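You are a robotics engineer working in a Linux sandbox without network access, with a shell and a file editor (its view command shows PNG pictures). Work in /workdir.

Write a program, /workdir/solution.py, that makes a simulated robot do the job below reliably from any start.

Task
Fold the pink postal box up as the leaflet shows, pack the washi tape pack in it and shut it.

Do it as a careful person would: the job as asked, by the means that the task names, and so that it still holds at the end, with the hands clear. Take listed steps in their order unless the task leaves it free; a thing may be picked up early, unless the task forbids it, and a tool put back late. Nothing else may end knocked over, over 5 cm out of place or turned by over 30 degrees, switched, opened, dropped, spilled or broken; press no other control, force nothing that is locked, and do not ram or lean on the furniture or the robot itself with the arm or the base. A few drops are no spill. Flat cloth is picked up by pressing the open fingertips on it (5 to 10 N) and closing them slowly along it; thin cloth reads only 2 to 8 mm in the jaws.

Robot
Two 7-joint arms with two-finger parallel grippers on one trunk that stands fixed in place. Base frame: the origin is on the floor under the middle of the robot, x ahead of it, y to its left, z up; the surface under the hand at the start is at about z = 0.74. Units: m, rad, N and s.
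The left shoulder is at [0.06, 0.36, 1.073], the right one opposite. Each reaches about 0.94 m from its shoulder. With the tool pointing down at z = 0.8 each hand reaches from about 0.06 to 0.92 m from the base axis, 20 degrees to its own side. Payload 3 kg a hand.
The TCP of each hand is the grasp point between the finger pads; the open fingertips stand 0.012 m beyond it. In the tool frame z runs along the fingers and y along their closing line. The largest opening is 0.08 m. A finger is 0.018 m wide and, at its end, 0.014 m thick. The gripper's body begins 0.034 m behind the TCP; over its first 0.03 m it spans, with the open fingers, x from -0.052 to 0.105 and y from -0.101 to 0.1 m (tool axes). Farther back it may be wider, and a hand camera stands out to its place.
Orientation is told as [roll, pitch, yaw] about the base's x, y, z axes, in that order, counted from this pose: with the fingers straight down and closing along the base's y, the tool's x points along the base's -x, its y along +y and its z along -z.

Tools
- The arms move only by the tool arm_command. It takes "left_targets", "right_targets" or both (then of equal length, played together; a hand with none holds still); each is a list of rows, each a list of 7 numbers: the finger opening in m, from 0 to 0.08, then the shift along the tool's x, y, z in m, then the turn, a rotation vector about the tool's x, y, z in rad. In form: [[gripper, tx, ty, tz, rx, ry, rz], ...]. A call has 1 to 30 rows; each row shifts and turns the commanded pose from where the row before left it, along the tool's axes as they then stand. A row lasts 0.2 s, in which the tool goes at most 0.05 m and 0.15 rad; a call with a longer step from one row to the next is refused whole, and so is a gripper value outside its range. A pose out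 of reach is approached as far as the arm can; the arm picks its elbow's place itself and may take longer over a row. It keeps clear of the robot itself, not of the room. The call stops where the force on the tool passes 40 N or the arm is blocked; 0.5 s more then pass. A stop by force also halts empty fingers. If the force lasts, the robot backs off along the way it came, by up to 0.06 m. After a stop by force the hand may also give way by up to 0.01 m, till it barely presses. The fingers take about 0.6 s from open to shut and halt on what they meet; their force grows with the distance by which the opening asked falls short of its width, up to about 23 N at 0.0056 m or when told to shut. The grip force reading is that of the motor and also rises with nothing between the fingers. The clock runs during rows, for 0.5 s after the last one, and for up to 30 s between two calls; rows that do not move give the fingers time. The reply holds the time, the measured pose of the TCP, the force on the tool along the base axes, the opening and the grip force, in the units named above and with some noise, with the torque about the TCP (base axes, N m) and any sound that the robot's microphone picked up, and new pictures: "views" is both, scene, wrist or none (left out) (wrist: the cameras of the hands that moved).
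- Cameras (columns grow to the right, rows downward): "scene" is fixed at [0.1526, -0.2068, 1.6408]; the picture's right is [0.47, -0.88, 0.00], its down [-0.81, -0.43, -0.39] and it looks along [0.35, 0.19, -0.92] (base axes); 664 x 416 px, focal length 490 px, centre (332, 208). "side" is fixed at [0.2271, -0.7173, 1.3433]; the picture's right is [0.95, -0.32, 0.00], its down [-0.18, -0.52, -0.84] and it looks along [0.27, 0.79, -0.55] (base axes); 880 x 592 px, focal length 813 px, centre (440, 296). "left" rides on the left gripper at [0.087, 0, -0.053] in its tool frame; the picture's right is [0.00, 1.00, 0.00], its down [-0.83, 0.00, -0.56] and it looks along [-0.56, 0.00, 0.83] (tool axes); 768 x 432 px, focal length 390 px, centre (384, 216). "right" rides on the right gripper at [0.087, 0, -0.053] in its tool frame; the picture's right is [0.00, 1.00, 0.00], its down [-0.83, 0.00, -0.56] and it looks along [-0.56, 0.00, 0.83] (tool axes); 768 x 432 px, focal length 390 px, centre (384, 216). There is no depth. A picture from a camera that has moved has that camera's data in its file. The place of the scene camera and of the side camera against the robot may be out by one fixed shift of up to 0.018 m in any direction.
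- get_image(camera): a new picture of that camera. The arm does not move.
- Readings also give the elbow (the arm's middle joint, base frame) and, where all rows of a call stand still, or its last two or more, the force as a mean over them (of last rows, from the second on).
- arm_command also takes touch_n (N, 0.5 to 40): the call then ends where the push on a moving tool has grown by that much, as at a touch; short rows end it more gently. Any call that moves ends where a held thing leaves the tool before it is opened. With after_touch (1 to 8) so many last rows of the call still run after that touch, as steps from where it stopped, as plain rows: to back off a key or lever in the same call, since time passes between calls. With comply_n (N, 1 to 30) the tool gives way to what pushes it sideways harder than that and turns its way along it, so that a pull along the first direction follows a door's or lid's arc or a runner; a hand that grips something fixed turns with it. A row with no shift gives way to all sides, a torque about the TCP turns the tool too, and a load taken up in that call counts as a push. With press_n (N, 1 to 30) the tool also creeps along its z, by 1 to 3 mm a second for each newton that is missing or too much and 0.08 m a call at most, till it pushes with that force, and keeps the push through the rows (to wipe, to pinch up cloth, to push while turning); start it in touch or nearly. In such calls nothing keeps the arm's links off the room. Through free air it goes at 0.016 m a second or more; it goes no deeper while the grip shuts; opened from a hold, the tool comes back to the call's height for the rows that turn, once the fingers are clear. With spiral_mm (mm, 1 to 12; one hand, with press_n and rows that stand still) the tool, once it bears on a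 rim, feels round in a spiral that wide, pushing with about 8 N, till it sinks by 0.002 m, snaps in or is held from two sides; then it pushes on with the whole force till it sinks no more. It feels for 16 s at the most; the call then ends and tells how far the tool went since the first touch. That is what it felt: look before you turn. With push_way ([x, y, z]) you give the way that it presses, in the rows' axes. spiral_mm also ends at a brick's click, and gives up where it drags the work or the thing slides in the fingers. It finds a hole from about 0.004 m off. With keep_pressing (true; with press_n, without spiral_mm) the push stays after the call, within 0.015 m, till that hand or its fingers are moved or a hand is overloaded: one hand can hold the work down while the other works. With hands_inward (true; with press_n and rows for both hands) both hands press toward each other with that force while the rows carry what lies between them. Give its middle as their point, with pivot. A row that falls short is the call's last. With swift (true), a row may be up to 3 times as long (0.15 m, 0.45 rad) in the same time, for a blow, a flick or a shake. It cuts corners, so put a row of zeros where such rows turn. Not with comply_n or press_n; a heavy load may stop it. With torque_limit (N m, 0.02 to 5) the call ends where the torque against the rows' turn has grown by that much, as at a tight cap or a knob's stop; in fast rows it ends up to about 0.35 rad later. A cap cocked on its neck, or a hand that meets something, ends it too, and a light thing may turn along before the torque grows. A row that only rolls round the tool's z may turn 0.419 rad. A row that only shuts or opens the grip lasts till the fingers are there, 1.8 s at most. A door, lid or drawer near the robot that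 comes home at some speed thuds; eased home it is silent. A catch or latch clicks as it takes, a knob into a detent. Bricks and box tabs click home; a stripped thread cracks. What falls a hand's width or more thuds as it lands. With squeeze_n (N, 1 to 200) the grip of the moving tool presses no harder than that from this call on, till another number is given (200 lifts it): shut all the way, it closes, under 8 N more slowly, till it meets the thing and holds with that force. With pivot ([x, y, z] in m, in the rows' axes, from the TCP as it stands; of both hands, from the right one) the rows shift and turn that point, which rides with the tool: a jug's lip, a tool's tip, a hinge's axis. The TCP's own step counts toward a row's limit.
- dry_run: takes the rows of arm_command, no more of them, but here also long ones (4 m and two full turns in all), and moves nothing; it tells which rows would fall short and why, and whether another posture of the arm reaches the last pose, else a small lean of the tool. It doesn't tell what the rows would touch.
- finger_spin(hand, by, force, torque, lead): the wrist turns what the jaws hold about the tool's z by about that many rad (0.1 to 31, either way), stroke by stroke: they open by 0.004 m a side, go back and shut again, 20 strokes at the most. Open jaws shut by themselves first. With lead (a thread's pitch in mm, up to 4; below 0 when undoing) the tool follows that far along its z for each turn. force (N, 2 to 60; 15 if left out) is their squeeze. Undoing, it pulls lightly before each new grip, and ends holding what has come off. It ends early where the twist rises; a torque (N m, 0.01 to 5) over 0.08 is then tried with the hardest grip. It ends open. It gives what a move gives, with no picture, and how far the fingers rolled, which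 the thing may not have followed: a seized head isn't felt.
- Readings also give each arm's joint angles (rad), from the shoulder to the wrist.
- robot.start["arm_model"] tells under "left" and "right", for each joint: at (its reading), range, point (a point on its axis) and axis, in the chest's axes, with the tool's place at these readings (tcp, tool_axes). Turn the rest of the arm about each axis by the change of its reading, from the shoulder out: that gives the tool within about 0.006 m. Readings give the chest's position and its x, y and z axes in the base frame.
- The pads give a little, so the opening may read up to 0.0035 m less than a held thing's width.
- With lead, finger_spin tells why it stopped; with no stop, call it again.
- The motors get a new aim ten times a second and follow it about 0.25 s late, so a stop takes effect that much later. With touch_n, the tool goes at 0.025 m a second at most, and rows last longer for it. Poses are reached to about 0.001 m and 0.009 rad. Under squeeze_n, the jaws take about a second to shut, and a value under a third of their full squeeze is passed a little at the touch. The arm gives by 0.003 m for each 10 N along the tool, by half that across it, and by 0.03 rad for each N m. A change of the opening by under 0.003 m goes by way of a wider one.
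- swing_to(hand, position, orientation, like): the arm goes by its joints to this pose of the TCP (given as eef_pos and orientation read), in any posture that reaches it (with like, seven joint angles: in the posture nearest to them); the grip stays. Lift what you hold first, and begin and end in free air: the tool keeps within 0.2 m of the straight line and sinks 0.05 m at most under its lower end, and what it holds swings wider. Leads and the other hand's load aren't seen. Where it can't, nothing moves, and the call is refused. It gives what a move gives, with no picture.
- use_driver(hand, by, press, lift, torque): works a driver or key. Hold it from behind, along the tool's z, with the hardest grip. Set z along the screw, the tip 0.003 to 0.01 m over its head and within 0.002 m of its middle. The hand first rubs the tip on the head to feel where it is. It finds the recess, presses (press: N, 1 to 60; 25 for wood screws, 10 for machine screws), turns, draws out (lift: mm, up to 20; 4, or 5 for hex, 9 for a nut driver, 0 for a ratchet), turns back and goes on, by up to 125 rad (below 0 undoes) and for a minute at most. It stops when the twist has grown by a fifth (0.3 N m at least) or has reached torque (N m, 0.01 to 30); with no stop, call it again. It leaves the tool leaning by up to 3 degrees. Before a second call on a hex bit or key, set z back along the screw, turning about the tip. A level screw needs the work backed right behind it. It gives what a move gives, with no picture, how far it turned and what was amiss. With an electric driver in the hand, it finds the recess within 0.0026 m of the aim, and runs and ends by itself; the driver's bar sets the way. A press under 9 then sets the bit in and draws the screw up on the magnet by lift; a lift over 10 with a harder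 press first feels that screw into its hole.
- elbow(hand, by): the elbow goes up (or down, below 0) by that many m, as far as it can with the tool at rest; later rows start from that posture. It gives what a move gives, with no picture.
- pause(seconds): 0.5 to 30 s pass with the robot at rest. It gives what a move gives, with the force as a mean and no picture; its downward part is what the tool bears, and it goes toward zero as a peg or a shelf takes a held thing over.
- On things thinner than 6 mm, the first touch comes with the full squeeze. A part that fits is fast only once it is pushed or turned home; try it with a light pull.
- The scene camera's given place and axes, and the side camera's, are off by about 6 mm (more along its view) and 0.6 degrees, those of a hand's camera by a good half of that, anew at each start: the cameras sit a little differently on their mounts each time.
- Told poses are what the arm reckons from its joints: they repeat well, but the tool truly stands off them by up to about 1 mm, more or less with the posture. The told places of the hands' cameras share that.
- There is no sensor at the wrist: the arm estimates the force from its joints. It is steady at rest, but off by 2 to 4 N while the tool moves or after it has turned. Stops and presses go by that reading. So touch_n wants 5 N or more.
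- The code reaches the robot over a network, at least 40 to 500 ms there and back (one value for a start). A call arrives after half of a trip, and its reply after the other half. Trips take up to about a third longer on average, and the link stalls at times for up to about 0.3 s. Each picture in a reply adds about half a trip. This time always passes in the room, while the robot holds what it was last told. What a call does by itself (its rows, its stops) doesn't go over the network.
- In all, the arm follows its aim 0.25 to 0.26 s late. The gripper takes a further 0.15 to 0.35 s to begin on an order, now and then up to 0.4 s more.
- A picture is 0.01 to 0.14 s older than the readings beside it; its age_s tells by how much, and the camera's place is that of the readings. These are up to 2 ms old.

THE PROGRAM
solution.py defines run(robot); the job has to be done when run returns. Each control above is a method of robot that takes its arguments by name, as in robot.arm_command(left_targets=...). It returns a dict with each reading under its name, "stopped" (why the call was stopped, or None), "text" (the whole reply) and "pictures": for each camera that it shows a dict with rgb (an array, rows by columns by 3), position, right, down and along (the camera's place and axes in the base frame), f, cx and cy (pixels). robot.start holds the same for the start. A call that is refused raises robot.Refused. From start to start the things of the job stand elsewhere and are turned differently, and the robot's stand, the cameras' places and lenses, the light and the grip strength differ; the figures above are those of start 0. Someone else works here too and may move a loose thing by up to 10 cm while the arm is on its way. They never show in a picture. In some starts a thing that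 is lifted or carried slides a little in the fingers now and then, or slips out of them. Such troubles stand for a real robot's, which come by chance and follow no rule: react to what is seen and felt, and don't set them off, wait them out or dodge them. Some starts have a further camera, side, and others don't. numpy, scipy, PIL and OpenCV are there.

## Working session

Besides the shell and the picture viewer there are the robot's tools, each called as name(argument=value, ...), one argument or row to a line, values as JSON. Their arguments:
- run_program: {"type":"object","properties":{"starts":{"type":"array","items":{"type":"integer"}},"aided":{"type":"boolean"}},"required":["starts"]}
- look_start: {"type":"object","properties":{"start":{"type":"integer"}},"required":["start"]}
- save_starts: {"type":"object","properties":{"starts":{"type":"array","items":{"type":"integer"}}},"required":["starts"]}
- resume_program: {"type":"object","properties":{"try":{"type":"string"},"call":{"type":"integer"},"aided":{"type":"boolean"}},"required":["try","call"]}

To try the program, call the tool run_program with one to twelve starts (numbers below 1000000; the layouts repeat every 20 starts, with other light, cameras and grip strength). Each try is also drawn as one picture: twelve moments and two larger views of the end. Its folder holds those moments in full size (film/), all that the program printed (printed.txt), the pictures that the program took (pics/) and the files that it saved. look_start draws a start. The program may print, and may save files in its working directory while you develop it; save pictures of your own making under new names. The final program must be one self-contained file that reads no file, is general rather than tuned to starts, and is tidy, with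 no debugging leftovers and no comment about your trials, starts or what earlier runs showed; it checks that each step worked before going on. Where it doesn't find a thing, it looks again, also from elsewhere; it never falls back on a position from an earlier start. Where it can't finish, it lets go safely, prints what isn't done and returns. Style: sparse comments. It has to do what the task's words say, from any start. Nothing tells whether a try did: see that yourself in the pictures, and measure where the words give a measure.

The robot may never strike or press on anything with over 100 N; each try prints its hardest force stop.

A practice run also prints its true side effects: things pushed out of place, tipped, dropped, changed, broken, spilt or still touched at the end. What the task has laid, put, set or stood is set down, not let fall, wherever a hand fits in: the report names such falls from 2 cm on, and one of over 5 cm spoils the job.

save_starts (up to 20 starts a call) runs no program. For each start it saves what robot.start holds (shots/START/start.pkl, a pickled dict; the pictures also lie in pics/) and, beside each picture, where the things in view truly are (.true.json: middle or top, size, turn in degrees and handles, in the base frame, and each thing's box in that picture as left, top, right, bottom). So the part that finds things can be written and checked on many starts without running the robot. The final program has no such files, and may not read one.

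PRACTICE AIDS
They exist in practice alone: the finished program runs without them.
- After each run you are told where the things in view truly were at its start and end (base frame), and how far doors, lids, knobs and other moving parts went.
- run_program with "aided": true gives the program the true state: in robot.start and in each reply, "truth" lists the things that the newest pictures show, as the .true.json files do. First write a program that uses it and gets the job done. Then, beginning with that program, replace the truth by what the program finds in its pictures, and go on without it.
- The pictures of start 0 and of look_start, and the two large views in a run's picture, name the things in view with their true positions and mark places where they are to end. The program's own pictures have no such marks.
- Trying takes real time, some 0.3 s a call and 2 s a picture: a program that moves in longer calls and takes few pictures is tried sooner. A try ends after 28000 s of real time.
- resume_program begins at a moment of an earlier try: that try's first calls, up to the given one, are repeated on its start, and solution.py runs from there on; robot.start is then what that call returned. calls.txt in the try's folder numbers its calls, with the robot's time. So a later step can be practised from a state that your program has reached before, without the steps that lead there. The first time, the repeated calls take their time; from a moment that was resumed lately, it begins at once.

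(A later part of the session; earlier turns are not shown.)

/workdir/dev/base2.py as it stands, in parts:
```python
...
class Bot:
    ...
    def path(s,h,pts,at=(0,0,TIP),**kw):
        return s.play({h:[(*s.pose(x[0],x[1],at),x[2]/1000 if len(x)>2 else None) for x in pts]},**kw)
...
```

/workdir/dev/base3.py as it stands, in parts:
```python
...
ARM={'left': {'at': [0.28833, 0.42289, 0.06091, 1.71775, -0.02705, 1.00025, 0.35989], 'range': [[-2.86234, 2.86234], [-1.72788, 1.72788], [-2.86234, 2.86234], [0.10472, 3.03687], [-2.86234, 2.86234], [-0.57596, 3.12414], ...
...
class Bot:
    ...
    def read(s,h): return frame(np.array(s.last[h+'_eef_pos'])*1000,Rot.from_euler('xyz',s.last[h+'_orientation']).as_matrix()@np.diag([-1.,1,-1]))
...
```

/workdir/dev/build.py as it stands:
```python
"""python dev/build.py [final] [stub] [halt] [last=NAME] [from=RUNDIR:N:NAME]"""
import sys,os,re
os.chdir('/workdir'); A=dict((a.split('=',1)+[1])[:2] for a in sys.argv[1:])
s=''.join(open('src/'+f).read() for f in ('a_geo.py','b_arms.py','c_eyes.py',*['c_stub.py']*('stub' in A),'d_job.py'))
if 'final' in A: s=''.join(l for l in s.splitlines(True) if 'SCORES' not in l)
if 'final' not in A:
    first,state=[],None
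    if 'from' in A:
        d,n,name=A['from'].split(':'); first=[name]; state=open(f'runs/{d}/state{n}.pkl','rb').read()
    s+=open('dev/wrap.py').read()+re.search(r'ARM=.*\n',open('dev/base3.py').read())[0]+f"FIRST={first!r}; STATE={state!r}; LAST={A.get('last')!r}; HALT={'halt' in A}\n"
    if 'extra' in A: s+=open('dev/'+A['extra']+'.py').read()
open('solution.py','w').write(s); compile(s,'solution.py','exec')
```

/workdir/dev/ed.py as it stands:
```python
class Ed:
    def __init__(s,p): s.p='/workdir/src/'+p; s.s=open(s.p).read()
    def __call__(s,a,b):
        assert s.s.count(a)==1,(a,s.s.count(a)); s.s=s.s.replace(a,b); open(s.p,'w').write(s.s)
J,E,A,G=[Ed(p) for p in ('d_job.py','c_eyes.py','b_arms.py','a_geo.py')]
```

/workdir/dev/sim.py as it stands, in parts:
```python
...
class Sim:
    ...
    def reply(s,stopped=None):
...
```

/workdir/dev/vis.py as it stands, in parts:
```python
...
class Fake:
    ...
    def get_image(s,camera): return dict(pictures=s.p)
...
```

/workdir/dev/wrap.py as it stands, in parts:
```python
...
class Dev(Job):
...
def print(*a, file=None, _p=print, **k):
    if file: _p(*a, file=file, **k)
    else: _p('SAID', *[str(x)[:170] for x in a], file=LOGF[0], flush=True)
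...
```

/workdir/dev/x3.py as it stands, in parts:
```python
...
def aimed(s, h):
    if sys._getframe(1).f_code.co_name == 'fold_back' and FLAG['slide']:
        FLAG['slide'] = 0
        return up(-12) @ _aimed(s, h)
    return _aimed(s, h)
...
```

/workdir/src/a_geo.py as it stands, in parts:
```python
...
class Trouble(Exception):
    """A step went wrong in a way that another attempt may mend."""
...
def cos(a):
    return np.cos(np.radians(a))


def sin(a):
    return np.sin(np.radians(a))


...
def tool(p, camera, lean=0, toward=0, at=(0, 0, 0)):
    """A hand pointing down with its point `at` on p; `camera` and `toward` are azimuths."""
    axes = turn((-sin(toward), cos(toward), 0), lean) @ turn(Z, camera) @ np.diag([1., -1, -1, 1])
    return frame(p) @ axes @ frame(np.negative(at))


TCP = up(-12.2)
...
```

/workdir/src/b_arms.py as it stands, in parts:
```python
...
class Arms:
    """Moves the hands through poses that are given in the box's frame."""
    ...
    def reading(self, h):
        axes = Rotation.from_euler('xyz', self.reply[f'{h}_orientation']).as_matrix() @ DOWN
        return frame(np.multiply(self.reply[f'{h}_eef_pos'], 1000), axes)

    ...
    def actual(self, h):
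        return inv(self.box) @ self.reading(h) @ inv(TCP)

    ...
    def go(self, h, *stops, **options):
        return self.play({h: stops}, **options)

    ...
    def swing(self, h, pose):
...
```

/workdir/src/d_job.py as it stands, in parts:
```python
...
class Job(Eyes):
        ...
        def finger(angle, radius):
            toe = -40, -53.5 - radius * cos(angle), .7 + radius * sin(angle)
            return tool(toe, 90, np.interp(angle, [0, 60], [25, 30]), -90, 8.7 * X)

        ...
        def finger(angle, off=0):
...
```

```bash
cd /workdir && cat > dev/x5.py <<'E'
FLAG = {'fail': 1}
_play = Dev.play
def play(s, ways, **k):
    r = _play(s, ways, **k)
    if sys._getframe(2).f_code.co_name == 'fold_side' and k.get('step') == 6 and FLAG['fail']:
        FLAG['fail'] -= 1
        raise Trouble('test')
    return r
Dev.play = play
_fs = Dev.fold_side
def fs(s, h):
    FLAG['n'] = FLAG.get('n', 0) + 1
    if FLAG['n'] > 2: raise SystemExit
    _fs(s, h)
Dev.fold_side = fs
E
python dev/build.py "from=088_start102:190:locking the left" "last=locking the left" extra=x5
```

```text
(no output)
```

resume_program(
  try="088_start102",
  call=190,
  aided=true,
)

```text
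start 102: the program ran to its end; ended at 593 s after 80 calls; force stops 0; side effects: none; picture: runs/092_start102/film.png
truly, at the start (base frame, m): pink postal box middle [0.377, -0.158, 0.741], turned -78.0 degrees; washi tape pack middle [0.524, 0.111, 0.75], turned 158.0 degrees; pink postal box inside top [0.381, -0.158, 0.742], turned -78.0 degrees; pink postal box left lid wing middle [0.51, -0.028, 0.741], turned to 0.0 degrees (shut 90.0, open 0.0); pink postal box left back ear middle [0.429, -0.034, 0.741], turned to 0.0 degrees (shut 90.0, open 0.0); pink postal box left inner wall middle [0.343, 0.005, 0.741], turned to 0.0 degrees (shut 90.0, open 0.0); pink postal box left wall top middle [0.348, -0.02, 0.741], turned to 0.0 degrees (shut 90.0, open 0.0); pink postal box right lid wing middle [0.551, -0.224, 0.741], turned to 0.0 degrees (shut 90.0, open 0.0); pink postal box right back ear middle [0.475, -0.252, 0.741], turned to 0.0 degrees (shut 90.0, open 0.0); pink postal box left outer wall middle [0.354, -0.046, 0.741], turned to 0.0 degrees (shut 90.0, open 0.0); letter peg middle [0.48, -0.5, 0.767], turned -90.0 degrees; pink postal box right inner wall middle [0.412, -0.322, 0.741], turned to 0.0 degrees (shut 90.0, open 0.0); pink postal box right wall top middle [0.406, -0.297, 0.741], turned to 0.0 degrees (shut 90.0, open 0.0); pink postal box lid middle [0.528, -0.127, 0.741], turned to -0.0 degrees (shut 90.0, open 0.0); pink postal box right outer wall middle [0.401, -0.271, 0.741], turned to 0.0 degrees (shut 90.0, open 0.0); pink postal box back wall middle [0.453, -0.142, 0.741], turned to -0.0 degrees (shut 90.0, open 0.0)
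truly, at the end (base frame, m): pink postal box middle [0.414, -0.171, 0.741], turned -90.0 degrees; washi tape pack middle [0.565, 0.127, 0.75], turned -180.0 degrees; pink postal box inside top [0.418, -0.171, 0.742], turned -90.0 degrees; pink postal box right lid wing middle [0.529, -0.271, 0.804], turned to -0.1 degrees (shut 90.0, open 0.0); pink postal box left lid wing middle [0.529, -0.071, 0.804], turned to -0.0 degrees (shut 90.0, open 0.0); pink postal box left inner wall middle [0.414, -0.048, 0.779], turned to 70.1 degrees (shut 90.0, open 0.0); pink postal box left wall top middle [0.414, -0.034, 0.759], turned to 40.2 degrees (shut 90.0, open 0.0); pink postal box right back ear middle [0.449, -0.261, 0.767], turned to 86.0 degrees (shut 90.0, open 0.0); pink postal box left back ear middle [0.449, -0.081, 0.767], turned to 85.4 degrees (shut 90.0, open 0.0); pink postal box right inner wall middle [0.414, -0.338, 0.743], turned to 1.1 degrees (shut 90.0, open 0.0); pink postal box right front ear middle [0.382, -0.26, 0.765], turned to 88.1 degrees (shut 90.0, open 0.0); pink postal box right wall top middle [0.414, -0.312, 0.742], turned to 1.2 degrees (shut 90.0, open 0.0); pink postal box left front ear middle [0.382, -0.081, 0.765], turned to 87.2 degrees (shut 90.0, open 0.0); pink postal box left outer wall middle [0.414, -0.057, 0.749], turned to 19.5 degrees (shut 90.0, open 0.0); pink postal box right outer wall middle [0.414, -0.286, 0.741], turned to 0.8 degrees (shut 90.0, open 0.0); letter peg middle [0.425, -0.5, 0.767], turned -90.0 degrees
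truly, parts that move: pink postal box left lid wing turns from 90 (shut) to 0 (open) degrees: 0 at the start, 0 to 0 on the way, -0 at the end; pink postal box left back ear turns from 90 (shut) to 0 (open) degrees: 0 at the start, -36.5 to 148.8 on the way, 85.4 at the end; pink postal box left inner wall turns from 90 (shut) to 0 (open) degrees: 0 at the start, 0 to 118.2 on the way, 70.1 at the end; pink postal box left wall top turns from 90 (shut) to 0 (open) degrees: 0 at the start, 0 to 73.7 on the way, 40.2 at the end; pink postal box right lid wing turns from 90 (shut) to 0 (open) degrees: 0 at the start, -1.2 to 1.7 on the way, -0.1 at the end; pink postal box right back ear turns from 90 (shut) to 0 (open) degrees: 0 at the start, -35.9 to 150.4 on the way, 86 at the end; pink postal box left outer wall turns from 90 (shut) to 0 (open) degrees: 0 at the start, -0.7 to 90.5 on the way, 19.5 at the end; pink postal box right inner wall turns from 90 (shut) to 0 (open) degrees: 0 at the start, 0 to 1.3 on the way, 1.1 at the end
```

```bash
cd /workdir && sed -n '/TROUBLE test/,$p' runs/092*/log.txt | grep -v PACK | cut -c1-200; tail -3 runs/092*/printed.txt
```

```text
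TROUBLE test
SAID locking the left side wall: test
  210:454 withdraw+14 l[-80 -15 12] e[0.3 0.0 0.3] F[0 2 3] g48.6 |[1 0 1] 0/0 lI=75 lT=67
  211:456 withdraw+17 l[-80 -15 61] e[0.5 -0.5 0.0] F[0 1 4] g48.6 |[1 0 2] 0/1 lbe=85 lI=44 lT=39 lO=53 lfe=88
  212:458 rise+3 l[-80 -16 201] e[-0.5 -0.7 0.5] F[0 2 1] g48.3 |[1 0 2] 0/1 lO=49
  213:460 release+3 r[55 -53 29] e[-0.1 -0.1 0.0] F[1 -5 0] g29.9 |[1 0 1] 0/0 front=87
  214:462 rise+3 r[54 -50 158] e[-0.4 -0.1 -0.7] F[1 -3 0] g29.9 |[1 0 1] 0/0
  215:468 view+11 swing_to |[1 0 1] 0/0
  216:472 view+11 swing_to |[1 0 1] 0/0
  219 LOOK 0.90 moved[0.6 0.5 0.1] front=86 lO=48 lT=-4 lI=83 ERR[-0.1 0.6 0.0] lI=83(42) lT=-4(37)
SAID locking the left side wall: not done yet
  220:480 hover+3 swing_to |[0 -1 1] 0/0
  223 LOOK 0.88 moved[-1.4 -0.1 -0.2] ERR[-1.6 0.5 -0.2] lI=82(42) lT=-4(37)
  224:485 hold+6 r[56 -53 28] e[1.2 0.3 -0.3] F[0 -3 1] g39.8 |[2 -1 1] 0/0
  225:487 hold+7 r[56 -53 28] e[0.2 0.0 0.1] F[-1 -3 1] g2.0 |[2 -1 1] 0/0 front=90
  227 LOOK 0.85 moved[-0.6 0.4 0.0] ERR[-2.1 0.9 -0.2] lI=82(42) lT=-4(37)
  232:496 find_pack+3 swing_to |[2 -1 1] 0/0
  235:503 fold_side+15 swing_to |[2 -1 1] 0/0
  236:505 fold_side+17 l[-226 -15 63] e[-0.2 0.2 -0.2] F[-1 2 2] g0.0 r[62 -54 45] e[0.1 -0.2 -0.4] F[-1 -4 0] g2.0 |[3 -1 21] 0/10 rO=4 front=84
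  237:507 fold_side+18 l[-190 -15 16] e[-0.4 -0.2 -0.7] F[0 2 2] g0.0 |[2 -1 21] 0/10
  238:510 fold_side+19 l[-176 -15 19] e[-1.1 -0.3 -0.2] F[1 2 2] g0.0 r[56 -54 28] e[-0.4 -0.3 0.0] F[-1 -3 2] g2.0 |[1 -1 1] 0/0 rO=1 back=80 front=90
  239:512 fold_side+20 l[-122 -15 58] e[-0.7 -0.1 -0.4] F[0 3 3] g0.0 |[1 -1 1] 0/0
  240:513 fold_side+21 l[-104 -15 77] e[-0.4 0.4 0.2] F[1 3 2] g0.0 |[1 -1 1] 0/0
  241:516 fold_side+22 l[-67 -15 66] e[-0.9 0.2 -0.1] F[-1 2 2] g0.0 |[1 -1 1] 0/0 lI=54 lT=48 lO=56
  242:518 fold_side+24 l[-89 -15 57] e[-1.0 0.0 -0.6] F[-1 2 3] g54.1 |[1 -1 1] 0/0 lI=62 lT=52 lO=2
  243:522 fold_side+25 l[-81 -15 11] e[-0.6 0.0 -0.6] F[0 2 3] g36.0 |[1 -1 1] 0/0 lI=102 lT=72 lO=4
  244:524 fold_side+28 l[-90 -15 12] e[-0.9 0.0 -0.3] F[0 1 4] g8.2 |[1 -1 1] 0/0
  245:525 fold_side+31 l[-90 -15 7] e[-0.9 0.2 -0.3] F[-1 1 4] g8.5 |[1 -1 1] 0/0 lI=108 lO=1
  246:531 fold_side+32 l[-89 -15 4] e[0.0 0.3 10.0] F[-4 -4 25] g9.5 |[1 -1 1] 0/0
  247:533 fold_side+31 l[-89 -15 7] e[-0.6 0.0 -0.4] F[1 1 0] g6.5 |[1 -1 1] 0/0 lI=111 lT=69
  248:539 fold_side+32 l[-88 -15 4] e[0.4 0.0 10.0] F[-5 -6 25] g7.5 |[1 -1 1] 0/0
  249:540 fold_side+31 l[-89 -15 6] e[-1.3 0.1 -1.2] F[0 -1 1] g6.5 |[1 -1 1] 0/0
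  250:546 fold_side+32 l[-88 -15 4] e[-0.1 0.4 10.1] F[-6 -5 24] g8.2 |[1 -1 1] 0/0 lT=71
  251:547 fold_side+31 l[-90 -15 5] e[-0.8 -0.1 -1.7] F[1 0 0] g6.1 |[1 -1 1] 0/0 lI=114 lT=68
  252:553 fold_side+32 l[-89.2 -14.6 3.9] e[0.4 0.4 9.9] F[-5 -5 24] g7.5 |[1 -1 1] 0/0
  253:555 fold_side+31 l[-90 -15 5] e[-0.8 0.0 -1.6] F[0 1 1] g9.2 |[1 -1 1] 0/0 lI=118 lT=64
  254:562 fold_side+32 l[-89 -15 4] e[0.4 0.4 10.0] F[-6 -8 28] g10.9 |[1 -1 1] 0/0 lT=66
  255:563 fold_side+31 l[-89 -15 5] e[-1.4 -0.3 -1.6] F[-1 -1 1] g4.1 |[1 -1 1] 0/0 lI=116
  256:569 fold_side+32 l[-87.5 -14.5 3.9] e[0.0 0.5 9.9] F[-6 -6 26] g5.4 |[2 -1 1] 0/0 lI=113 lT=70
  257:571 fold_side+33 l[-90 -15 7] e[-1.0 -0.2 -2.1] F[1 1 0] g6.5 |[1 -1 1] 0/0 lT=65
  258:572 fold_side+34 l[-90 -15 7] e[-1.0 -0.1 -1.9] F[1 1 0] g19.4 |[1 -1 1] 0/0 lI=116 lT=63
  259:574 fold_side+35 l[-92 -14 92] e[48.4 0.6 -67.8] F[0 1 0] g19.7 |[1 -1 1] 0/0 lI=70 lT=40 lO=20 !!left hand out of reach, approached as far as the arm can: row 4 (row 4: the arm would meet the o
TROUBLE a pose is out of reach
SAID locking the left side wall: a pose is out of reach
  261:576 withdraw+14 l[-91 -15 92] e[0.5 -0.6 -0.7] F[0 1 0] g31.6 |[1 -1 1] 0/0
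  262:577 withdraw+17 l[-91 -15 92] e[0.4 -0.7 -50.7] F[0 1 0] g31.6 |[1 -1 1] 0/0 !!left hand out of reach, approached as far as the arm can: row 1 (row 1: the arm would meet the other arm; shor
  263:578 rise+3 l[-91 -15 92] e[0.0 0.0 -108.5] F[0 1 0] g31.6 |[1 -1 1] 0/0 !!left hand out of reach, approached as far as the arm can: row 1 (row 1: the arm would meet the other arm; shor
  264:580 release+3 r[56 -54 28] e[0.0 0.0 0.0] F[1 -4 -2] g29.9 |[1 -1 1] 0/0 front=87
  265:582 rise+3 r[55 -50 158] e[0.2 -0.8 0.3] F[0 -3 0] g29.9 |[1 -1 1] 0/0
  266:586 view+11 swing_to |[1 -1 1] 0/0
  267:590 view+11 swing_to |[1 -1 1] 0/0
  270 LOOK 0.89 moved[0.9 -0.2 0.2] lO=19 lT=17 lI=93 ERR[-0.3 0.7 0.0] lI=93(70) lT=17(40)
SAID locking the left side wall: not done yet
```

```bash
cd /workdir && cat > /tmp/e3.py <<'E'
import sys; sys.path.insert(0,'dev')
from ed import *
J("""            return finger(u + np.sqrt(97 ** 2 - (54 - z) ** 2) - 7.5, 26, 32)
""","""            return finger(u + np.sqrt(reach ** 2 - (level - z) ** 2) - 7.5, 26, 32)
""")
J("""        grasp = self.aimed(holder)
        self.swing(h, finger(215, 170, 33)[0])
""","""        grasp, creased = self.aimed(holder), self.angles[f'{h} rim'] + self.angles[f'{h} lining'] > 50
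        reach, level = (51, 38) if creased else (97, 54)
        self.swing(h, finger(215, 170, 33)[0])
""")
J("""finger(179, 24, 32), step=12)""","""finger(82 + reach, 24, 32), step=12)""")
J("""        self.go(h, *[finger(83.2 + 97 * cos(a), 97 * sin(a) - 28, 32) for a in range(38, 75, 6)])
        self.go(h, finger(103, 71, 29), finger(97, 77, 25), finger(91, 82, 21))
        self.go(h, *[finger(88 - 40 * sin(a), 52 + 34 * cos(a), 20 - a / 10) for a in range(10, 61, 10)])
        # The fingers straddle the doubled wall, squeeze it and press its tabs home.
        self.go(h, *[finger(62, z, 13, gap, 0) for z, gap in ((66, 10), (65, 25), (65, 40), *[(64, 54)] * 3)])
        self.go(h, *[finger(62, z, lean, gap, 0) for z, lean, gap in (
            (58, 13, 54), (53, 13, 54), (51, 13, 48), (49, 13, 42), (48, 12, 36), (47, 12, 36), (36, 9, 36),
            (19, 0, 36), (12, 0, 36))], step=6)
""","""        if creased:
            self.go(h, finger(108, 36, 34), finger(94, 41, 38), finger(93, 55, 38), step=5)
            self.go(h, *[finger(u, z, lean, gap, -gap) for u, z, lean, gap in (
                *[(107, 43, 38, 20)] * 3, *[(103, 40, 32, 42)] * 2, (97, 40, 30, 42))], step=4)
        else:
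            self.go(h, *[finger(83.2 + 97 * cos(a), 97 * sin(a) - 28, 32) for a in range(38, 75, 6)])
            self.go(h, finger(103, 71, 29), finger(97, 77, 25), finger(91, 82, 21))
            self.go(h, *[finger(88 - 40 * sin(a), 52 + 34 * cos(a), 20 - a / 10) for a in range(10, 61, 10)])
            self.go(h, *[finger(62, z, 13, gap, 0) for z, gap in ((66, 10), (65, 25), (65, 40), *[(64, 54)] * 3)])
            self.go(h, *[finger(62, z, 13, gap, 0) for z, gap in ((58, 54), (53, 54), (51, 48), (49, 42))])
        # The fingers straddle the doubled wall, squeeze it and press its tabs home.
        self.go(h, *[finger(62, z, lean, 36, 0) for z, lean in ((48, 12), (47, 12), (36, 9), (19, 0), (12, 0))], step=6)
""")
J("""finger(78, 90, 0, 20, 0), finger(130, 160, 0, 20, 0))""","""finger(78, 62, 0, 20, 0), finger(140, 160, 5, 20, 0))""")
E
python /tmp/e3.py; python dev/build.py "from=088_start102:190:locking the left" "last=locking the left" extra=x5
```

```text
(no output)
```

resume_program(
  try="088_start102",
  call=190,
  aided=true,
)

```text
start 102: the program ran to its end; ended at 539 s after 63 calls; force stops 1, the hardest at 44 N; side effects: none; picture: runs/093_start102/film.png
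truly, at the start (base frame, m): pink postal box middle [0.377, -0.158, 0.741], turned -78.0 degrees; washi tape pack middle [0.524, 0.111, 0.75], turned 158.0 degrees; pink postal box inside top [0.381, -0.158, 0.742], turned -78.0 degrees; pink postal box left lid wing middle [0.51, -0.028, 0.741], turned to 0.0 degrees (shut 90.0, open 0.0); pink postal box left back ear middle [0.429, -0.034, 0.741], turned to 0.0 degrees (shut 90.0, open 0.0); pink postal box left inner wall middle [0.343, 0.005, 0.741], turned to 0.0 degrees (shut 90.0, open 0.0); pink postal box left wall top middle [0.348, -0.02, 0.741], turned to 0.0 degrees (shut 90.0, open 0.0); pink postal box right lid wing middle [0.551, -0.224, 0.741], turned to 0.0 degrees (shut 90.0, open 0.0); pink postal box right back ear middle [0.475, -0.252, 0.741], turned to 0.0 degrees (shut 90.0, open 0.0); pink postal box left outer wall middle [0.354, -0.046, 0.741], turned to 0.0 degrees (shut 90.0, open 0.0); letter peg middle [0.48, -0.5, 0.767], turned -90.0 degrees; pink postal box right inner wall middle [0.412, -0.322, 0.741], turned to 0.0 degrees (shut 90.0, open 0.0); pink postal box right wall top middle [0.406, -0.297, 0.741], turned to 0.0 degrees (shut 90.0, open 0.0); pink postal box lid middle [0.528, -0.127, 0.741], turned to -0.0 degrees (shut 90.0, open 0.0); pink postal box right outer wall middle [0.401, -0.271, 0.741], turned to 0.0 degrees (shut 90.0, open 0.0); pink postal box back wall middle [0.453, -0.142, 0.741], turned to -0.0 degrees (shut 90.0, open 0.0)
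truly, at the end (base frame, m): pink postal box middle [0.415, -0.172, 0.741], turned -90.0 degrees; washi tape pack middle [0.565, 0.127, 0.75], turned -180.0 degrees; pink postal box inside top [0.419, -0.172, 0.742], turned -90.0 degrees; pink postal box left inner wall middle [0.415, -0.067, 0.8], turned to 46.4 degrees (shut 90.0, open 0.0); pink postal box right lid wing middle [0.526, -0.273, 0.806], turned to -0.1 degrees (shut 90.0, open 0.0); pink postal box left lid wing middle [0.527, -0.073, 0.806], turned to 0.0 degrees (shut 90.0, open 0.0); pink postal box left wall top middle [0.415, -0.051, 0.78], turned to 37.1 degrees (shut 90.0, open 0.0); pink postal box right back ear middle [0.448, -0.262, 0.766], turned to 85.9 degrees (shut 90.0, open 0.0); pink postal box left back ear middle [0.449, -0.082, 0.766], turned to 85.4 degrees (shut 90.0, open 0.0); pink postal box left outer wall middle [0.415, -0.066, 0.76], turned to 50.4 degrees (shut 90.0, open 0.0); pink postal box right inner wall middle [0.414, -0.339, 0.743], turned to 1.2 degrees (shut 90.0, open 0.0); pink postal box right front ear middle [0.382, -0.261, 0.765], turned to 88.1 degrees (shut 90.0, open 0.0); pink postal box right wall top middle [0.414, -0.313, 0.742], turned to 1.2 degrees (shut 90.0, open 0.0); pink postal box left front ear middle [0.383, -0.083, 0.765], turned to 87.3 degrees (shut 90.0, open 0.0); pink postal box right outer wall middle [0.414, -0.287, 0.741], turned to 1.0 degrees (shut 90.0, open 0.0); letter peg middle [0.425, -0.5, 0.767], turned -90.0 degrees
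truly, parts that move: pink postal box left lid wing turns from 90 (shut) to 0 (open) degrees: 0 at the start, 0 to 0 on the way, 0 at the end; pink postal box left back ear turns from 90 (shut) to 0 (open) degrees: 0 at the start, 0 to 93.8 on the way, 85.4 at the end; pink postal box left inner wall turns from 90 (shut) to 0 (open) degrees: 0 at the start, 0 to 82.8 on the way, 46.4 at the end; pink postal box left wall top turns from 90 (shut) to 0 (open) degrees: 0 at the start, 0 to 70.4 on the way, 37.1 at the end; pink postal box right lid wing turns from 90 (shut) to 0 (open) degrees: 0 at the start, -0.2 to 0 on the way, -0.1 at the end; pink postal box right back ear turns from 90 (shut) to 0 (open) degrees: 0 at the start, 0 to 86.1 on the way, 85.9 at the end; pink postal box left outer wall turns from 90 (shut) to 0 (open) degrees: 0 at the start, 0 to 90.5 on the way, 50.4 at the end; pink postal box right inner wall turns from 90 (shut) to 0 (open) degrees: 0 at the start, 0 to 1.3 on the way, 1.2 at the end
```

```bash
cd /workdir && grep -B3 "TROUBLE test" runs/093*/log.txt | cut -c1-150; sed -n '/TROUBLE test/,$p' runs/093*/log.txt | grep "fold_side\|LOOK\|SAID" | cut -c1-180; tail -3 runs/093*/printed.txt
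```

```text
  207:448 fold_side+29 l[-89 -15 58] e[-0.4 0.5 0.2] F[2 1 5] g54.4 |[1 0 1] 0/0 lbe=88 lT=66 lO=83
  208:450 fold_side+30 l[-82 -14 45] e[0.7 0.7 1.1] F[0 2 6] g41.8 |[1 0 1] 0/0 lbe=94 lI=29 lT=70
  209:453 fold_side+32 l[-80 -15 13] e[0.4 0.1 0.6] F[1 2 4] g36.4 |[1 0 1] 0/0 lbe=89 lI=83 lT=66 lO=88
TROUBLE test
SAID locking the left side wall: test
  220 LOOK 0.89 moved[0.3 0.4 0.2] front=86 lO=46 lI=81 ERR[-0.2 0.5 0.1] lI=81(43) lT=0(37)
SAID locking the left side wall: not done yet
  224 LOOK 0.88 moved[-1.3 -0.1 -0.1] ERR[-1.5 0.3 0.0] lI=80(43) lT=0(37)
  228 LOOK 0.83 moved[-0.6 0.6 -0.1] ERR[-2.0 0.9 -0.1] lI=79(43) lT=2(37)
  236:504 fold_side+16 swing_to |[2 -1 1] 0/0
  237:506 fold_side+18 l[-225 -15 63] e[0.8 0.1 0.1] F[3 2 2] g0.0 r[61 -54 47] e[-0.4 -0.5 0.5] F[-1 -3 0] g2.0 |[3 -1 22] 0/10 rO=5 front=84
  238:509 fold_side+19 l[-144 -14 17] e[0.2 1.2 0.2] F[0 2 3] g0.0 |[3 -1 22] 0/10
  239:511 fold_side+20 l[-129 -15 19] e[-0.2 0.3 0.1] F[-1 2 3] g0.0 r[56 -54 29] e[0.0 0.1 0.6] F[0 -2 1] g2.0 |[2 0 1] 0/0 rO=1 front=90
  240:514 fold_side+22 l[-104 -15 47] e[-0.4 0.4 -0.4] F[0 2 0] g0.0 |[1 0 4] 0/2 lbe=88 lO=85
  241:517 fold_side+23 l[-79 -14 51] e[-0.6 0.8 0.4] F[0 2 3] g42.5 |[1 0 5] 0/3 lI=52 lT=48 lO=78
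  242:520 fold_side+32 l[-74 -14 38] e[6.4 0.7 25.9] F[-1 2 3] g35.7 |[2 0 1] 0/0 lI=68 lT=50 lO=87 !!stopped in row 10 (left hand): the force on the tool passed its limit at 44 N 
SAID locking the left side wall: stopped in row 10 (left hand): the force on the tool passed its limit at 44 N (the readings are from after the stop); the commanded pose is no
  253 LOOK 0.88 moved[2.1 0.2 -0.1] front=86 lT=-5 lI=89 ERR[0.0 0.1 -0.3] lI=89(46) lT=-5(37)
SAID locking the left side wall: not done yet
```

```bash
cd /workdir && head -3 runs/093*/calls.txt; tail -2 runs/093*/calls.txt; cat src/a_geo.py src/b_arms.py > solution.py && python - <<'E' >> solution.py
import re
print(re.search(r'ARM=.*\n',open('dev/base3.py').read())[0])
print('''
def run(robot):
    f=open('log.txt','w')
    robot.start=dict(robot.start,arm_model=ARM)
    a=Arms(robot); s=-1; h=L
    def finger(u, z, lean, gap=0, depth=13):
        return tool((s * u, -15, z), -90, lean, 90 - 90 * s, (0, s * (gap / 2 + depth), 0)), gap
    a.box=a.reading(L)@inv(TCP)@inv(finger(97,40,30,42,-42)[0])
    def show():
        r=a.reply; T={t['name'][16:]:t.get('now') for t in r.get('truth',[])}
        print(r['t'],np.round(a.actual(L)[:3,3],1),r['left_force'],r['left_torque'],r['right_force'],np.round(a.actual(R)[:3,3],1),[T.get('left '+k) for k in ('outer wall','wall top','inner wall')],(r['stopped'] or '')[:90],file=f,flush=True)
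    show()
    way=[finger(62, z, lean, 36, 0) for z, lean in ((48, 12), (47, 12), (36, 9), (19, 0), (12, 0))]
    for k in range(4):
        try: a.go(h,*way,step=6)
        except Trouble as e:
            show(); print(a.reply['text'],file=f)
            a.go(h,way[2],step=6); show()
            for t in np.linspace(0,1,13):
                try: a.go(h,finger(62,36-24*t,max(0,9-9*24*t/17),36,0))
                except Trouble: show(); break
                show()
            for c in ('left','right','side','scene'): robot.get_image(camera=c)
            return
        show()
        a.go(h,way[3],way[2],way[1],step=6)
''')
E
```

```text
1 0.3 s get_image
2 0.9 s get_image
3 1.5 s get_image
252 538.3 s get_image
253 538.9 s get_image
```

resume_program(
  try="093_start102",
  call=241,
  aided=true,
)

```text
start 102: the program ran to its end; ended at 539 s after 19 calls; force stops 1, the hardest at 42 N; side effects: post box front is still touched; post box left inner is still touched; picture: runs/094_start102/film.png
truly, at the start (base frame, m): pink postal box middle [0.377, -0.158, 0.741], turned -78.0 degrees; washi tape pack middle [0.524, 0.111, 0.75], turned 158.0 degrees; pink postal box inside top [0.381, -0.158, 0.742], turned -78.0 degrees; pink postal box left lid wing middle [0.51, -0.028, 0.741], turned to 0.0 degrees (shut 90.0, open 0.0); pink postal box left back ear middle [0.429, -0.034, 0.741], turned to 0.0 degrees (shut 90.0, open 0.0); pink postal box left inner wall middle [0.343, 0.005, 0.741], turned to 0.0 degrees (shut 90.0, open 0.0); pink postal box left wall top middle [0.348, -0.02, 0.741], turned to 0.0 degrees (shut 90.0, open 0.0); pink postal box right lid wing middle [0.551, -0.224, 0.741], turned to 0.0 degrees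 (shut 90.0, open 0.0); pink postal box right back ear middle [0.475, -0.252, 0.741], turned to 0.0 degrees (shut 90.0, open 0.0); pink postal box left outer wall middle [0.354, -0.046, 0.741], turned to 0.0 degrees (shut 90.0, open 0.0); letter peg middle [0.48, -0.5, 0.767], turned -90.0 degrees; pink postal box right inner wall middle [0.412, -0.322, 0.741], turned to 0.0 degrees (shut 90.0, open 0.0); pink postal box right wall top middle [0.406, -0.297, 0.741], turned to 0.0 degrees (shut 90.0, open 0.0); pink postal box lid middle [0.528, -0.127, 0.741], turned to -0.0 degrees (shut 90.0, open 0.0); pink postal box right outer wall middle [0.401, -0.271, 0.741], turned to 0.0 degrees (shut 90.0, open 0.0); pink postal box back wall middle [0.453, -0.142, 0.741], turned to -0.0 degrees (shut 90.0, open 0.0)
truly, at the end (base frame, m): pink postal box middle [0.414, -0.172, 0.741], turned -90.0 degrees; washi tape pack middle [0.565, 0.127, 0.75], turned -180.0 degrees; pink postal box left inner wall middle [0.415, -0.095, 0.771], turned to 85.1 degrees (shut 90.0, open 0.0); pink postal box left outer wall middle [0.415, -0.08, 0.765], turned to 87.7 degrees (shut 90.0, open 0.0); pink postal box left front ear middle [0.384, -0.083, 0.764], turned to 89.4 degrees (shut 90.0, open 0.0); pink postal box left wall top middle [0.415, -0.081, 0.79], turned to 66.8 degrees (shut 90.0, open 0.0); pink postal box right front ear middle [0.384, -0.261, 0.764], turned to 88.0 degrees (shut 90.0, open 0.0); pink postal box front wall middle [0.361, -0.172, 0.765], turned to 89.7 degrees (shut 90.0, open 0.0); pink postal box right outer wall middle [0.414, -0.287, 0.741], turned to 0.9 degrees (shut 90.0, open 0.0); pink postal box right back ear middle [0.447, -0.262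, 0.766], turned to 85.9 degrees (shut 90.0, open 0.0); pink postal box right wall top middle [0.414, -0.313, 0.742], turned to 1.2 degrees (shut 90.0, open 0.0); pink postal box back wall middle [0.47, -0.172, 0.765], turned to 84.1 degrees (shut 90.0, open 0.0); pink postal box right inner wall middle [0.414, -0.339, 0.743], turned to 1.2 degrees (shut 90.0, open 0.0); pink postal box left lid wing middle [0.524, -0.072, 0.808], turned to 0.0 degrees (shut 90.0, open 0.0); pink postal box lid middle [0.522, -0.172, 0.807], turned to -63.3 degrees (shut 90.0, open 0.0); pink postal box right lid wing middle [0.524, -0.272, 0.808], turned to -0.1 degrees (shut 90.0, open 0.0)
truly, parts that move: pink postal box left lid wing turns from 90 (shut) to 0 (open) degrees: 0 at the start, 0 to 0 on the way, 0 at the end; pink postal box left back ear turns from 90 (shut) to 0 (open) degrees: 0 at the start, 0 to 93.8 on the way, 89.1 at the end; pink postal box left inner wall turns from 90 (shut) to 0 (open) degrees: 0 at the start, 0 to 85.1 on the way, 85.1 at the end; pink postal box left wall top turns from 90 (shut) to 0 (open) degrees: 0 at the start, 0 to 70.4 on the way, 66.8 at the end; pink postal box right lid wing turns from 90 (shut) to 0 (open) degrees: 0 at the start, -0.2 to 0 on the way, -0.1 at the end; pink postal box right back ear turns from 90 (shut) to 0 (open) degrees: 0 at the start, 0 to 86.1 on the way, 85.9 at the end; pink postal box left outer wall turns from 90 (shut) to 0 (open) degrees: 0 at the start, 0 to 90.5 on the way, 87.7 at the end; pink postal box right inner wall turns from 90 (shut) to 0 (open) degrees: 0 at the start, 0 to 1.3 on the way, 1.2 at the end
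```

```bash
cd /workdir && cut -c1-250 runs/094*/log.txt; tail -3 runs/094*/printed.txt; ls runs/094*/pics | tail -4
```

```text
517.3 [-78.8 -15.   50.5] [1.2, 0.7, 2.8] [-0.39, -0.16, 0.54] [-2.1, 0.6, 5.2] [ 56.3 -54.5  28.7] [76.7, 48.5, 53.1] 
520.2 [-72.  -15.4  38.1] [2.3, 0.4, 3.8] [-0.22, -0.06, 0.78] [-2.5, 1.2, 0.1] [ 56.1 -55.   27.5] [86.9, 49.1, 68.4] stopped in row 10 (left hand): the force on the tool passed its limit at 42 N (the reading
t: 520.2
left_eef_pos: [0.4005, -0.0965, 0.7901]
left_orientation: [-0.051, -0.004, -0.005]
left_force: [2.3, 0.4, 3.8]
left_torque: [-0.22, -0.06, 0.78]
left_grip_width: 0.0367
left_finger_force: 1.0
left_joint angles: [1.077, 0.538, -0.134, 2.155, 0.236, 0.417, 0.745]
left_elbow: [0.18, 0.161, 1.302]
right_eef_pos: [0.3608, -0.2298, 0.7789]
right_orientation: [-0.007, -0.379, 1.571]
right_force: [-2.5, 1.2, 0.1]
right_torque: [-0.35, -0.28, -0.19]
right_grip_width: 0.002
right_finger_force: 20.9
right_joint angles: [-1.538, -0.457, 2.054, 2.782, 1.728, 0.714, -2.639]
right_elbow: [0.1272, -0.1841, 1.3398]
left joints allow a turn about the tool's z of: [5.236, -1.571]
chest position: [-0.0001, -0.0004, 1.073]
chest axes: [[1.0, -0.0001, 0.0], [0.0001, 1.0, 0.0002], [0.0, -0.0002, 1.0]]
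stops so far: 1, the hardest at 42 N
stopped in row 10 (left hand): the force on the tool passed its limit at 42 N (the readings are from after the stop); the commanded pose is now the measured one
521.6 [-79.8 -14.3  34.4] [1.4, -2.6, 3.8] [-0.18, -0.3, 0.68] [-2.5, 2.3, 0.3] [ 55.2 -55.1  27.3] [83.9, 46.9, 79.0] 
522.8 [-80.3 -14.1  33.9] [1.5, -2.3, 3.6] [-0.17, -0.34, 0.7] [-2.6, 3.4, 0.3] [ 55.2 -55.   27.3] [84.2, 46.5, 80.3] 
523.9 [-80.1 -13.9  32.7] [1.6, -0.8, 4.6] [-0.18, -0.29, 0.71] [-2.8, 2.4, 0.2] [ 55.8 -55.   27.3] [84.7, 46.9, 82.5] 
525.0 [-80.2 -13.9  30.3] [1.6, -0.4, 3.7] [-0.13, -0.08, 0.7] [-3.3, 1.6, -0.6] [ 55.6 -55.1  27.3] [85.4, 51.5, 81.6] 
526.1 [-79.8 -14.1  28.9] [1.5, -1.3, 3.1] [-0.16, -0.07, 0.71] [-3.0, 2.5, -0.7] [ 55.6 -55.   27.3] [85.7, 53.9, 81.1] 
527.2 [-79.6 -13.9  27. ] [2.4, -1.7, 3.6] [-0.11, 0.02, 0.69] [-2.6, 2.1, -1.8] [ 55.6 -55.   27.3] [86.0, 54.7, 82.5] 
528.4 [-80.3 -13.4  25.6] [2.8, -1.1, 3.0] [-0.13, 0.09, 0.69] [-2.7, 2.0, -1.1] [ 55.6 -55.   27.3] [86.5, 57.2, 83.1] 
529.5 [-80.  -14.   23.1] [2.6, -1.5, 3.1] [-0.11, 0.07, 0.51] [-2.8, 1.1, -1.5] [ 55.6 -55.   27.3] [86.8, 60.2, 82.7] 
530.6 [-80.2 -13.9  22.6] [2.4, -1.8, 3.4] [-0.15, 0.01, 0.56] [-3.2, 1.3, -0.7] [ 55.6 -55.   27.3] [86.9, 60.3, 83.5] 
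531.7 [-80.2 -14.1  20.4] [2.1, -0.9, 2.7] [-0.27, -0.01, 0.64] [-2.9, 2.1, -0.4] [ 55.6 -55.1  27.3] [87.2, 62.5, 83.6] 
532.8 [-80.1 -14.2  18.8] [1.8, -1.4, 3.0] [-0.23, 0.05, 0.68] [-2.2, 2.1, 0.4] [ 55.6 -55.   27.3] [87.3, 63.3, 84.3] 
533.9 [-80.2 -14.2  16.5] [2.5, -1.0, 3.2] [-0.28, 0.1, 0.75] [-2.6, 1.6, 0.8] [ 55.7 -55.   27.3] [87.5, 64.6, 84.7] 
535.1 [-79.9 -14.2  14.6] [1.5, -0.8, 3.5] [-0.35, 0.0, 0.74] [-2.3, 2.2, -0.4] [ 55.7 -55.   27.3] [87.6, 65.8, 84.7] 
536.2 [-80.2 -13.9  12.5] [2.0, -0.6, 3.8] [-0.42, 0.05, 0.75] [-2.2, 1.6, -0.2] [ 55.7 -55.   27.3] [87.7, 66.7, 85.1] 
302_side.json
302_side.png
303_scene.json
303_scene.png
```

```bash
cd /workdir && python - <<'E'
s=open('solution.py').read()
s=s[:s.index("    for k in range(4):\n        try: a.go(h,*way,step=6)")]+'''
    def go(*w,**k):
        try: a.go(h,*w,**k)
        except Trouble as e: print(str(e)[:40],a.reply['text'].split('\\n')[-1][:200],file=f)
        show()
    go(*way[:4],step=6)
    go(way[4],step=6)
    for k in range(2):
        a.go(h,way[3],way[2],way[1],step=6)
        go(*way,step=6)
    for lean in (-1,-2,-3,-4,-5,-6):
        go(finger(62,15,lean,36,0))
        if a.reply['stopped'] or norm(a.reply['left_force'])>12: break
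'''
open('solution.py','w').write(s)
E
```

```text
(no output)
```

resume_program(
  try="093_start102",
  call=241,
  aided=true,
)

```text
start 102: the program ran to its end; ended at 539 s after 12 calls; force stops 1, the hardest at 40 N; side effects: post box front is still touched; post box left inner is still touched; picture: runs/095_start102/film.png
truly, at the start (base frame, m): pink postal box middle [0.377, -0.158, 0.741], turned -78.0 degrees; washi tape pack middle [0.524, 0.111, 0.75], turned 158.0 degrees; pink postal box inside top [0.381, -0.158, 0.742], turned -78.0 degrees; pink postal box left lid wing middle [0.51, -0.028, 0.741], turned to 0.0 degrees (shut 90.0, open 0.0); pink postal box left back ear middle [0.429, -0.034, 0.741], turned to 0.0 degrees (shut 90.0, open 0.0); pink postal box left inner wall middle [0.343, 0.005, 0.741], turned to 0.0 degrees (shut 90.0, open 0.0); pink postal box left wall top middle [0.348, -0.02, 0.741], turned to 0.0 degrees (shut 90.0, open 0.0); pink postal box right lid wing middle [0.551, -0.224, 0.741], turned to 0.0 degrees (shut 90.0, open 0.0); pink postal box right back ear middle [0.475, -0.252, 0.741], turned to 0.0 degrees (shut 90.0, open 0.0); pink postal box left outer wall middle [0.354, -0.046, 0.741], turned to 0.0 degrees (shut 90.0, open 0.0); letter peg middle [0.48, -0.5, 0.767], turned -90.0 degrees; pink postal box right inner wall middle [0.412, -0.322, 0.741], turned to 0.0 degrees (shut 90.0, open 0.0); pink postal box right wall top middle [0.406, -0.297, 0.741], turned to 0.0 degrees (shut 90.0, open 0.0); pink postal box lid middle [0.528, -0.127, 0.741], turned to -0.0 degrees (shut 90.0, open 0.0); pink postal box right outer wall middle [0.401, -0.271, 0.741], turned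 to 0.0 degrees (shut 90.0, open 0.0); pink postal box back wall middle [0.453, -0.142, 0.741], turned to -0.0 degrees (shut 90.0, open 0.0)
truly, at the end (base frame, m): pink postal box middle [0.414, -0.172, 0.741], turned -90.0 degrees; washi tape pack middle [0.565, 0.127, 0.75], turned -180.0 degrees; pink postal box inside top [0.418, -0.172, 0.742], turned -90.0 degrees; pink postal box left inner wall middle [0.414, -0.096, 0.771], turned to 85.5 degrees (shut 90.0, open 0.0); pink postal box left outer wall middle [0.414, -0.08, 0.765], turned to 87.3 degrees (shut 90.0, open 0.0); pink postal box left front ear middle [0.384, -0.083, 0.764], turned to 89.3 degrees (shut 90.0, open 0.0); pink postal box left wall top middle [0.414, -0.081, 0.79], turned to 64.2 degrees (shut 90.0, open 0.0); pink postal box right front ear middle [0.384, -0.261, 0.764], turned to 88.0 degrees (shut 90.0, open 0.0); pink postal box front wall middle [0.361, -0.172, 0.765], turned to 89.7 degrees (shut 90.0, open 0.0); pink postal box right outer wall middle [0.414, -0.287, 0.741], turned to 0.9 degrees (shut 90.0, open 0.0); pink postal box right back ear middle [0.446, -0.262, 0.765], turned to 85.9 degrees (shut 90.0, open 0.0); pink postal box right wall top middle [0.414, -0.313, 0.742], turned to 1.2 degrees (shut 90.0, open 0.0); pink postal box back wall middle [0.47, -0.172, 0.765], turned to 86.0 degrees (shut 90.0, open 0.0); pink postal box right inner wall middle [0.414, -0.339, 0.743], turned to 1.2 degrees (shut 90.0, open 0.0); pink postal box left lid wing middle [0.522, -0.072, 0.81], turned to 0.0 degrees (shut 90.0, open 0.0); pink postal box lid middle [0.52, -0.172, 0.809], turned to -63.5 degrees (shut 90.0, open 0.0)
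truly, parts that move: pink postal box left lid wing turns from 90 (shut) to 0 (open) degrees: 0 at the start, 0 to 0 on the way, 0 at the end; pink postal box left back ear turns from 90 (shut) to 0 (open) degrees: 0 at the start, 0 to 89.2 on the way, 89.2 at the end; pink postal box left inner wall turns from 90 (shut) to 0 (open) degrees: 0 at the start, 0 to 86.4 on the way, 85.5 at the end; pink postal box left wall top turns from 90 (shut) to 0 (open) degrees: 0 at the start, 0 to 66.5 on the way, 64.2 at the end; pink postal box right lid wing turns from 90 (shut) to 0 (open) degrees: 0 at the start, 0 to 0 on the way, 0 at the end; pink postal box right back ear turns from 90 (shut) to 0 (open) degrees: 0 at the start, 0 to 85.9 on the way, 85.9 at the end; pink postal box left outer wall turns from 90 (shut) to 0 (open) degrees: 0 at the start, 0 to 88 on the way, 87.3 at the end; pink postal box right inner wall turns from 90 (shut) to 0 (open) degrees: 0 at the start, 0 to 1.2 on the way, 1.2 at the end
```

```bash
cd /workdir && cut -c1-250 runs/095*/log.txt; tail -3 runs/095*/printed.txt
```

```text
517.3 [-78.8 -15.   50.5] [1.2, 0.7, 2.8] [-0.39, -0.16, 0.54] [-2.1, 0.6, 5.2] [ 56.3 -54.5  28.7] [76.7, 48.5, 53.1] 
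stopped in row 9 (left hand): the force  stopped in row 9 (left hand): the force on the tool passed its limit at 40 N (the readings are from after the stop); the commanded pose is now the measured one
520.2 [-72.3 -14.9  38.5] [2.1, 0.9, 3.9] [-0.31, -0.13, 0.73] [-2.0, 1.0, 0.3] [ 56.  -55.   27.6] [86.7, 48.6, 68.6] stopped in row 9 (left hand): the force on the tool passed its limit at 40 N (the readings
522.1 [-79.9 -14.5  12.6] [2.3, -0.9, 3.8] [-0.11, -0.09, 0.73] [-3.1, 1.0, -0.4] [ 55.5 -55.   27.3] [88.0, 66.0, 85.5] 
527.2 [-80.6 -14.6  12.2] [1.8, -0.9, 3.2] [-0.22, -0.1, 0.75] [-2.9, 1.5, -0.5] [ 55.6 -55.   27.3] [87.7, 66.5, 86.2] 
532.3 [-80.5 -14.6  12.4] [2.1, 0.1, 2.9] [-0.4, 0.01, 0.86] [-2.5, 1.5, 0.7] [ 55.8 -55.1  27.3] [87.7, 66.1, 86.4] 
533.4 [-79.9 -14.3  15.9] [2.0, -0.1, 3.2] [-0.51, 0.07, 0.57] [-2.3, 1.7, 0.7] [ 55.6 -55.   27.3] [87.3, 64.4, 85.3] 
534.5 [-79.9 -14.2  16.2] [2.1, -0.5, 3.6] [-0.44, 0.06, 0.58] [-2.0, 2.0, 0.2] [ 55.6 -55.1  27.3] [87.3, 64.2, 85.5] 
535.6 [-79.9 -14.2  16.1] [2.2, -0.5, 3.5] [-0.46, 0.05, 0.59] [-2.5, 1.9, 0.2] [ 55.7 -55.   27.3] [87.3, 64.2, 85.5] 
536.7 [-79.9 -14.2  16.2] [2.0, -0.5, 3.5] [-0.47, 0.04, 0.6] [-2.6, 1.9, 0.0] [ 55.7 -55.   27.3] [87.3, 64.2, 85.5] 
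537.8 [-79.9 -14.2  16.2] [2.1, -0.6, 3.3] [-0.43, 0.06, 0.6] [-2.7, 1.8, 0.4] [ 55.7 -55.   27.3] [87.3, 64.2, 85.5] 
538.9 [-79.9 -14.2  16.2] [1.9, -0.5, 3.5] [-0.45, 0.04, 0.6] [-2.5, 2.0, 0.3] [ 55.7 -55.   27.3] [87.3, 64.2, 85.5] 
```

```bash
cd /workdir && python - <<'E'
s=open('solution.py').read()
s=s[:s.index("    go(*way[:4],step=6)")]+'''
    for first in (0,2,2):
        go(*way[first:],step=6,touch_n=12)
        if not a.reply['stopped']: break
        print(a.reply['left_orientation'],{t['name'][16:]:t.get('now') for t in a.reply.get('truth',[])},file=f)
        for c in ('left','right','side','scene'): robot.get_image(camera=c)
'''
open('solution.py','w').write(s)
E
```

```text
(no output)
```

resume_program(
  try="093_start102",
  call=241,
  aided=true,
)

```text
start 102: the program ran to its end; ended at 529 s after 11 calls; force stops 0; side effects: post box front is still touched; post box left inner is still touched; picture: runs/096_start102/film.png
truly, at the start (base frame, m): pink postal box middle [0.377, -0.158, 0.741], turned -78.0 degrees; washi tape pack middle [0.524, 0.111, 0.75], turned 158.0 degrees; pink postal box inside top [0.381, -0.158, 0.742], turned -78.0 degrees; pink postal box left lid wing middle [0.51, -0.028, 0.741], turned to 0.0 degrees (shut 90.0, open 0.0); pink postal box left back ear middle [0.429, -0.034, 0.741], turned to 0.0 degrees (shut 90.0, open 0.0); pink postal box left inner wall middle [0.343, 0.005, 0.741], turned to 0.0 degrees (shut 90.0, open 0.0); pink postal box left wall top middle [0.348, -0.02, 0.741], turned to 0.0 degrees (shut 90.0, open 0.0); pink postal box right lid wing middle [0.551, -0.224, 0.741], turned to 0.0 degrees (shut 90.0, open 0.0); pink postal box right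 back ear middle [0.475, -0.252, 0.741], turned to 0.0 degrees (shut 90.0, open 0.0); pink postal box left outer wall middle [0.354, -0.046, 0.741], turned to 0.0 degrees (shut 90.0, open 0.0); letter peg middle [0.48, -0.5, 0.767], turned -90.0 degrees; pink postal box right inner wall middle [0.412, -0.322, 0.741], turned to 0.0 degrees (shut 90.0, open 0.0); pink postal box right wall top middle [0.406, -0.297, 0.741], turned to 0.0 degrees (shut 90.0, open 0.0); pink postal box lid middle [0.528, -0.127, 0.741], turned to -0.0 degrees (shut 90.0, open 0.0); pink postal box right outer wall middle [0.401, -0.271, 0.741], turned to 0.0 degrees (shut 90.0, open 0.0); pink postal box back wall middle [0.453, -0.142, 0.741], turned to -0.0 degrees (shut 90.0, open 0.0)
truly, at the end (base frame, m): pink postal box middle [0.415, -0.172, 0.741], turned -90.0 degrees; washi tape pack middle [0.565, 0.127, 0.75], turned -180.0 degrees; pink postal box inside top [0.419, -0.172, 0.742], turned -90.0 degrees; pink postal box left outer wall middle [0.415, -0.08, 0.765], turned to 88.0 degrees (shut 90.0, open 0.0); pink postal box left inner wall middle [0.415, -0.095, 0.77], turned to 86.9 degrees (shut 90.0, open 0.0); pink postal box left front ear middle [0.384, -0.083, 0.764], turned to 89.4 degrees (shut 90.0, open 0.0); pink postal box left wall top middle [0.415, -0.081, 0.79], turned to 66.4 degrees (shut 90.0, open 0.0); pink postal box right front ear middle [0.384, -0.261, 0.764], turned to 88.0 degrees (shut 90.0, open 0.0); pink postal box front wall middle [0.361, -0.172, 0.765], turned to 89.8 degrees (shut 90.0, open 0.0); pink postal box right outer wall middle [0.414, -0.287, 0.741], turned to 0.9 degrees (shut 90.0, open 0.0); pink postal box right back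 ear middle [0.447, -0.262, 0.765], turned to 85.9 degrees (shut 90.0, open 0.0); pink postal box right wall top middle [0.414, -0.313, 0.742], turned to 1.2 degrees (shut 90.0, open 0.0); pink postal box back wall middle [0.47, -0.172, 0.765], turned to 84.9 degrees (shut 90.0, open 0.0); pink postal box right inner wall middle [0.414, -0.339, 0.743], turned to 1.2 degrees (shut 90.0, open 0.0); pink postal box left lid wing middle [0.523, -0.072, 0.809], turned to 0.0 degrees (shut 90.0, open 0.0); pink postal box lid middle [0.521, -0.172, 0.808], turned to -63.5 degrees (shut 90.0, open 0.0)
truly, parts that move: pink postal box left lid wing turns from 90 (shut) to 0 (open) degrees: 0 at the start, 0 to 0 on the way, 0 at the end; pink postal box left back ear turns from 90 (shut) to 0 (open) degrees: 0 at the start, 0 to 101.7 on the way, 89.2 at the end; pink postal box left inner wall turns from 90 (shut) to 0 (open) degrees: 0 at the start, 0 to 86.9 on the way, 86.9 at the end; pink postal box left wall top turns from 90 (shut) to 0 (open) degrees: 0 at the start, 0 to 66.4 on the way, 66.4 at the end; pink postal box right lid wing turns from 90 (shut) to 0 (open) degrees: 0 at the start, 0 to 0 on the way, 0 at the end; pink postal box right back ear turns from 90 (shut) to 0 (open) degrees: 0 at the start, 0 to 85.9 on the way, 85.9 at the end; pink postal box left outer wall turns from 90 (shut) to 0 (open) degrees: 0 at the start, 0 to 88.1 on the way, 88 at the end; pink postal box right inner wall turns from 90 (shut) to 0 (open) degrees: 0 at the start, 0 to 1.2 on the way, 1.2 at the end
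```

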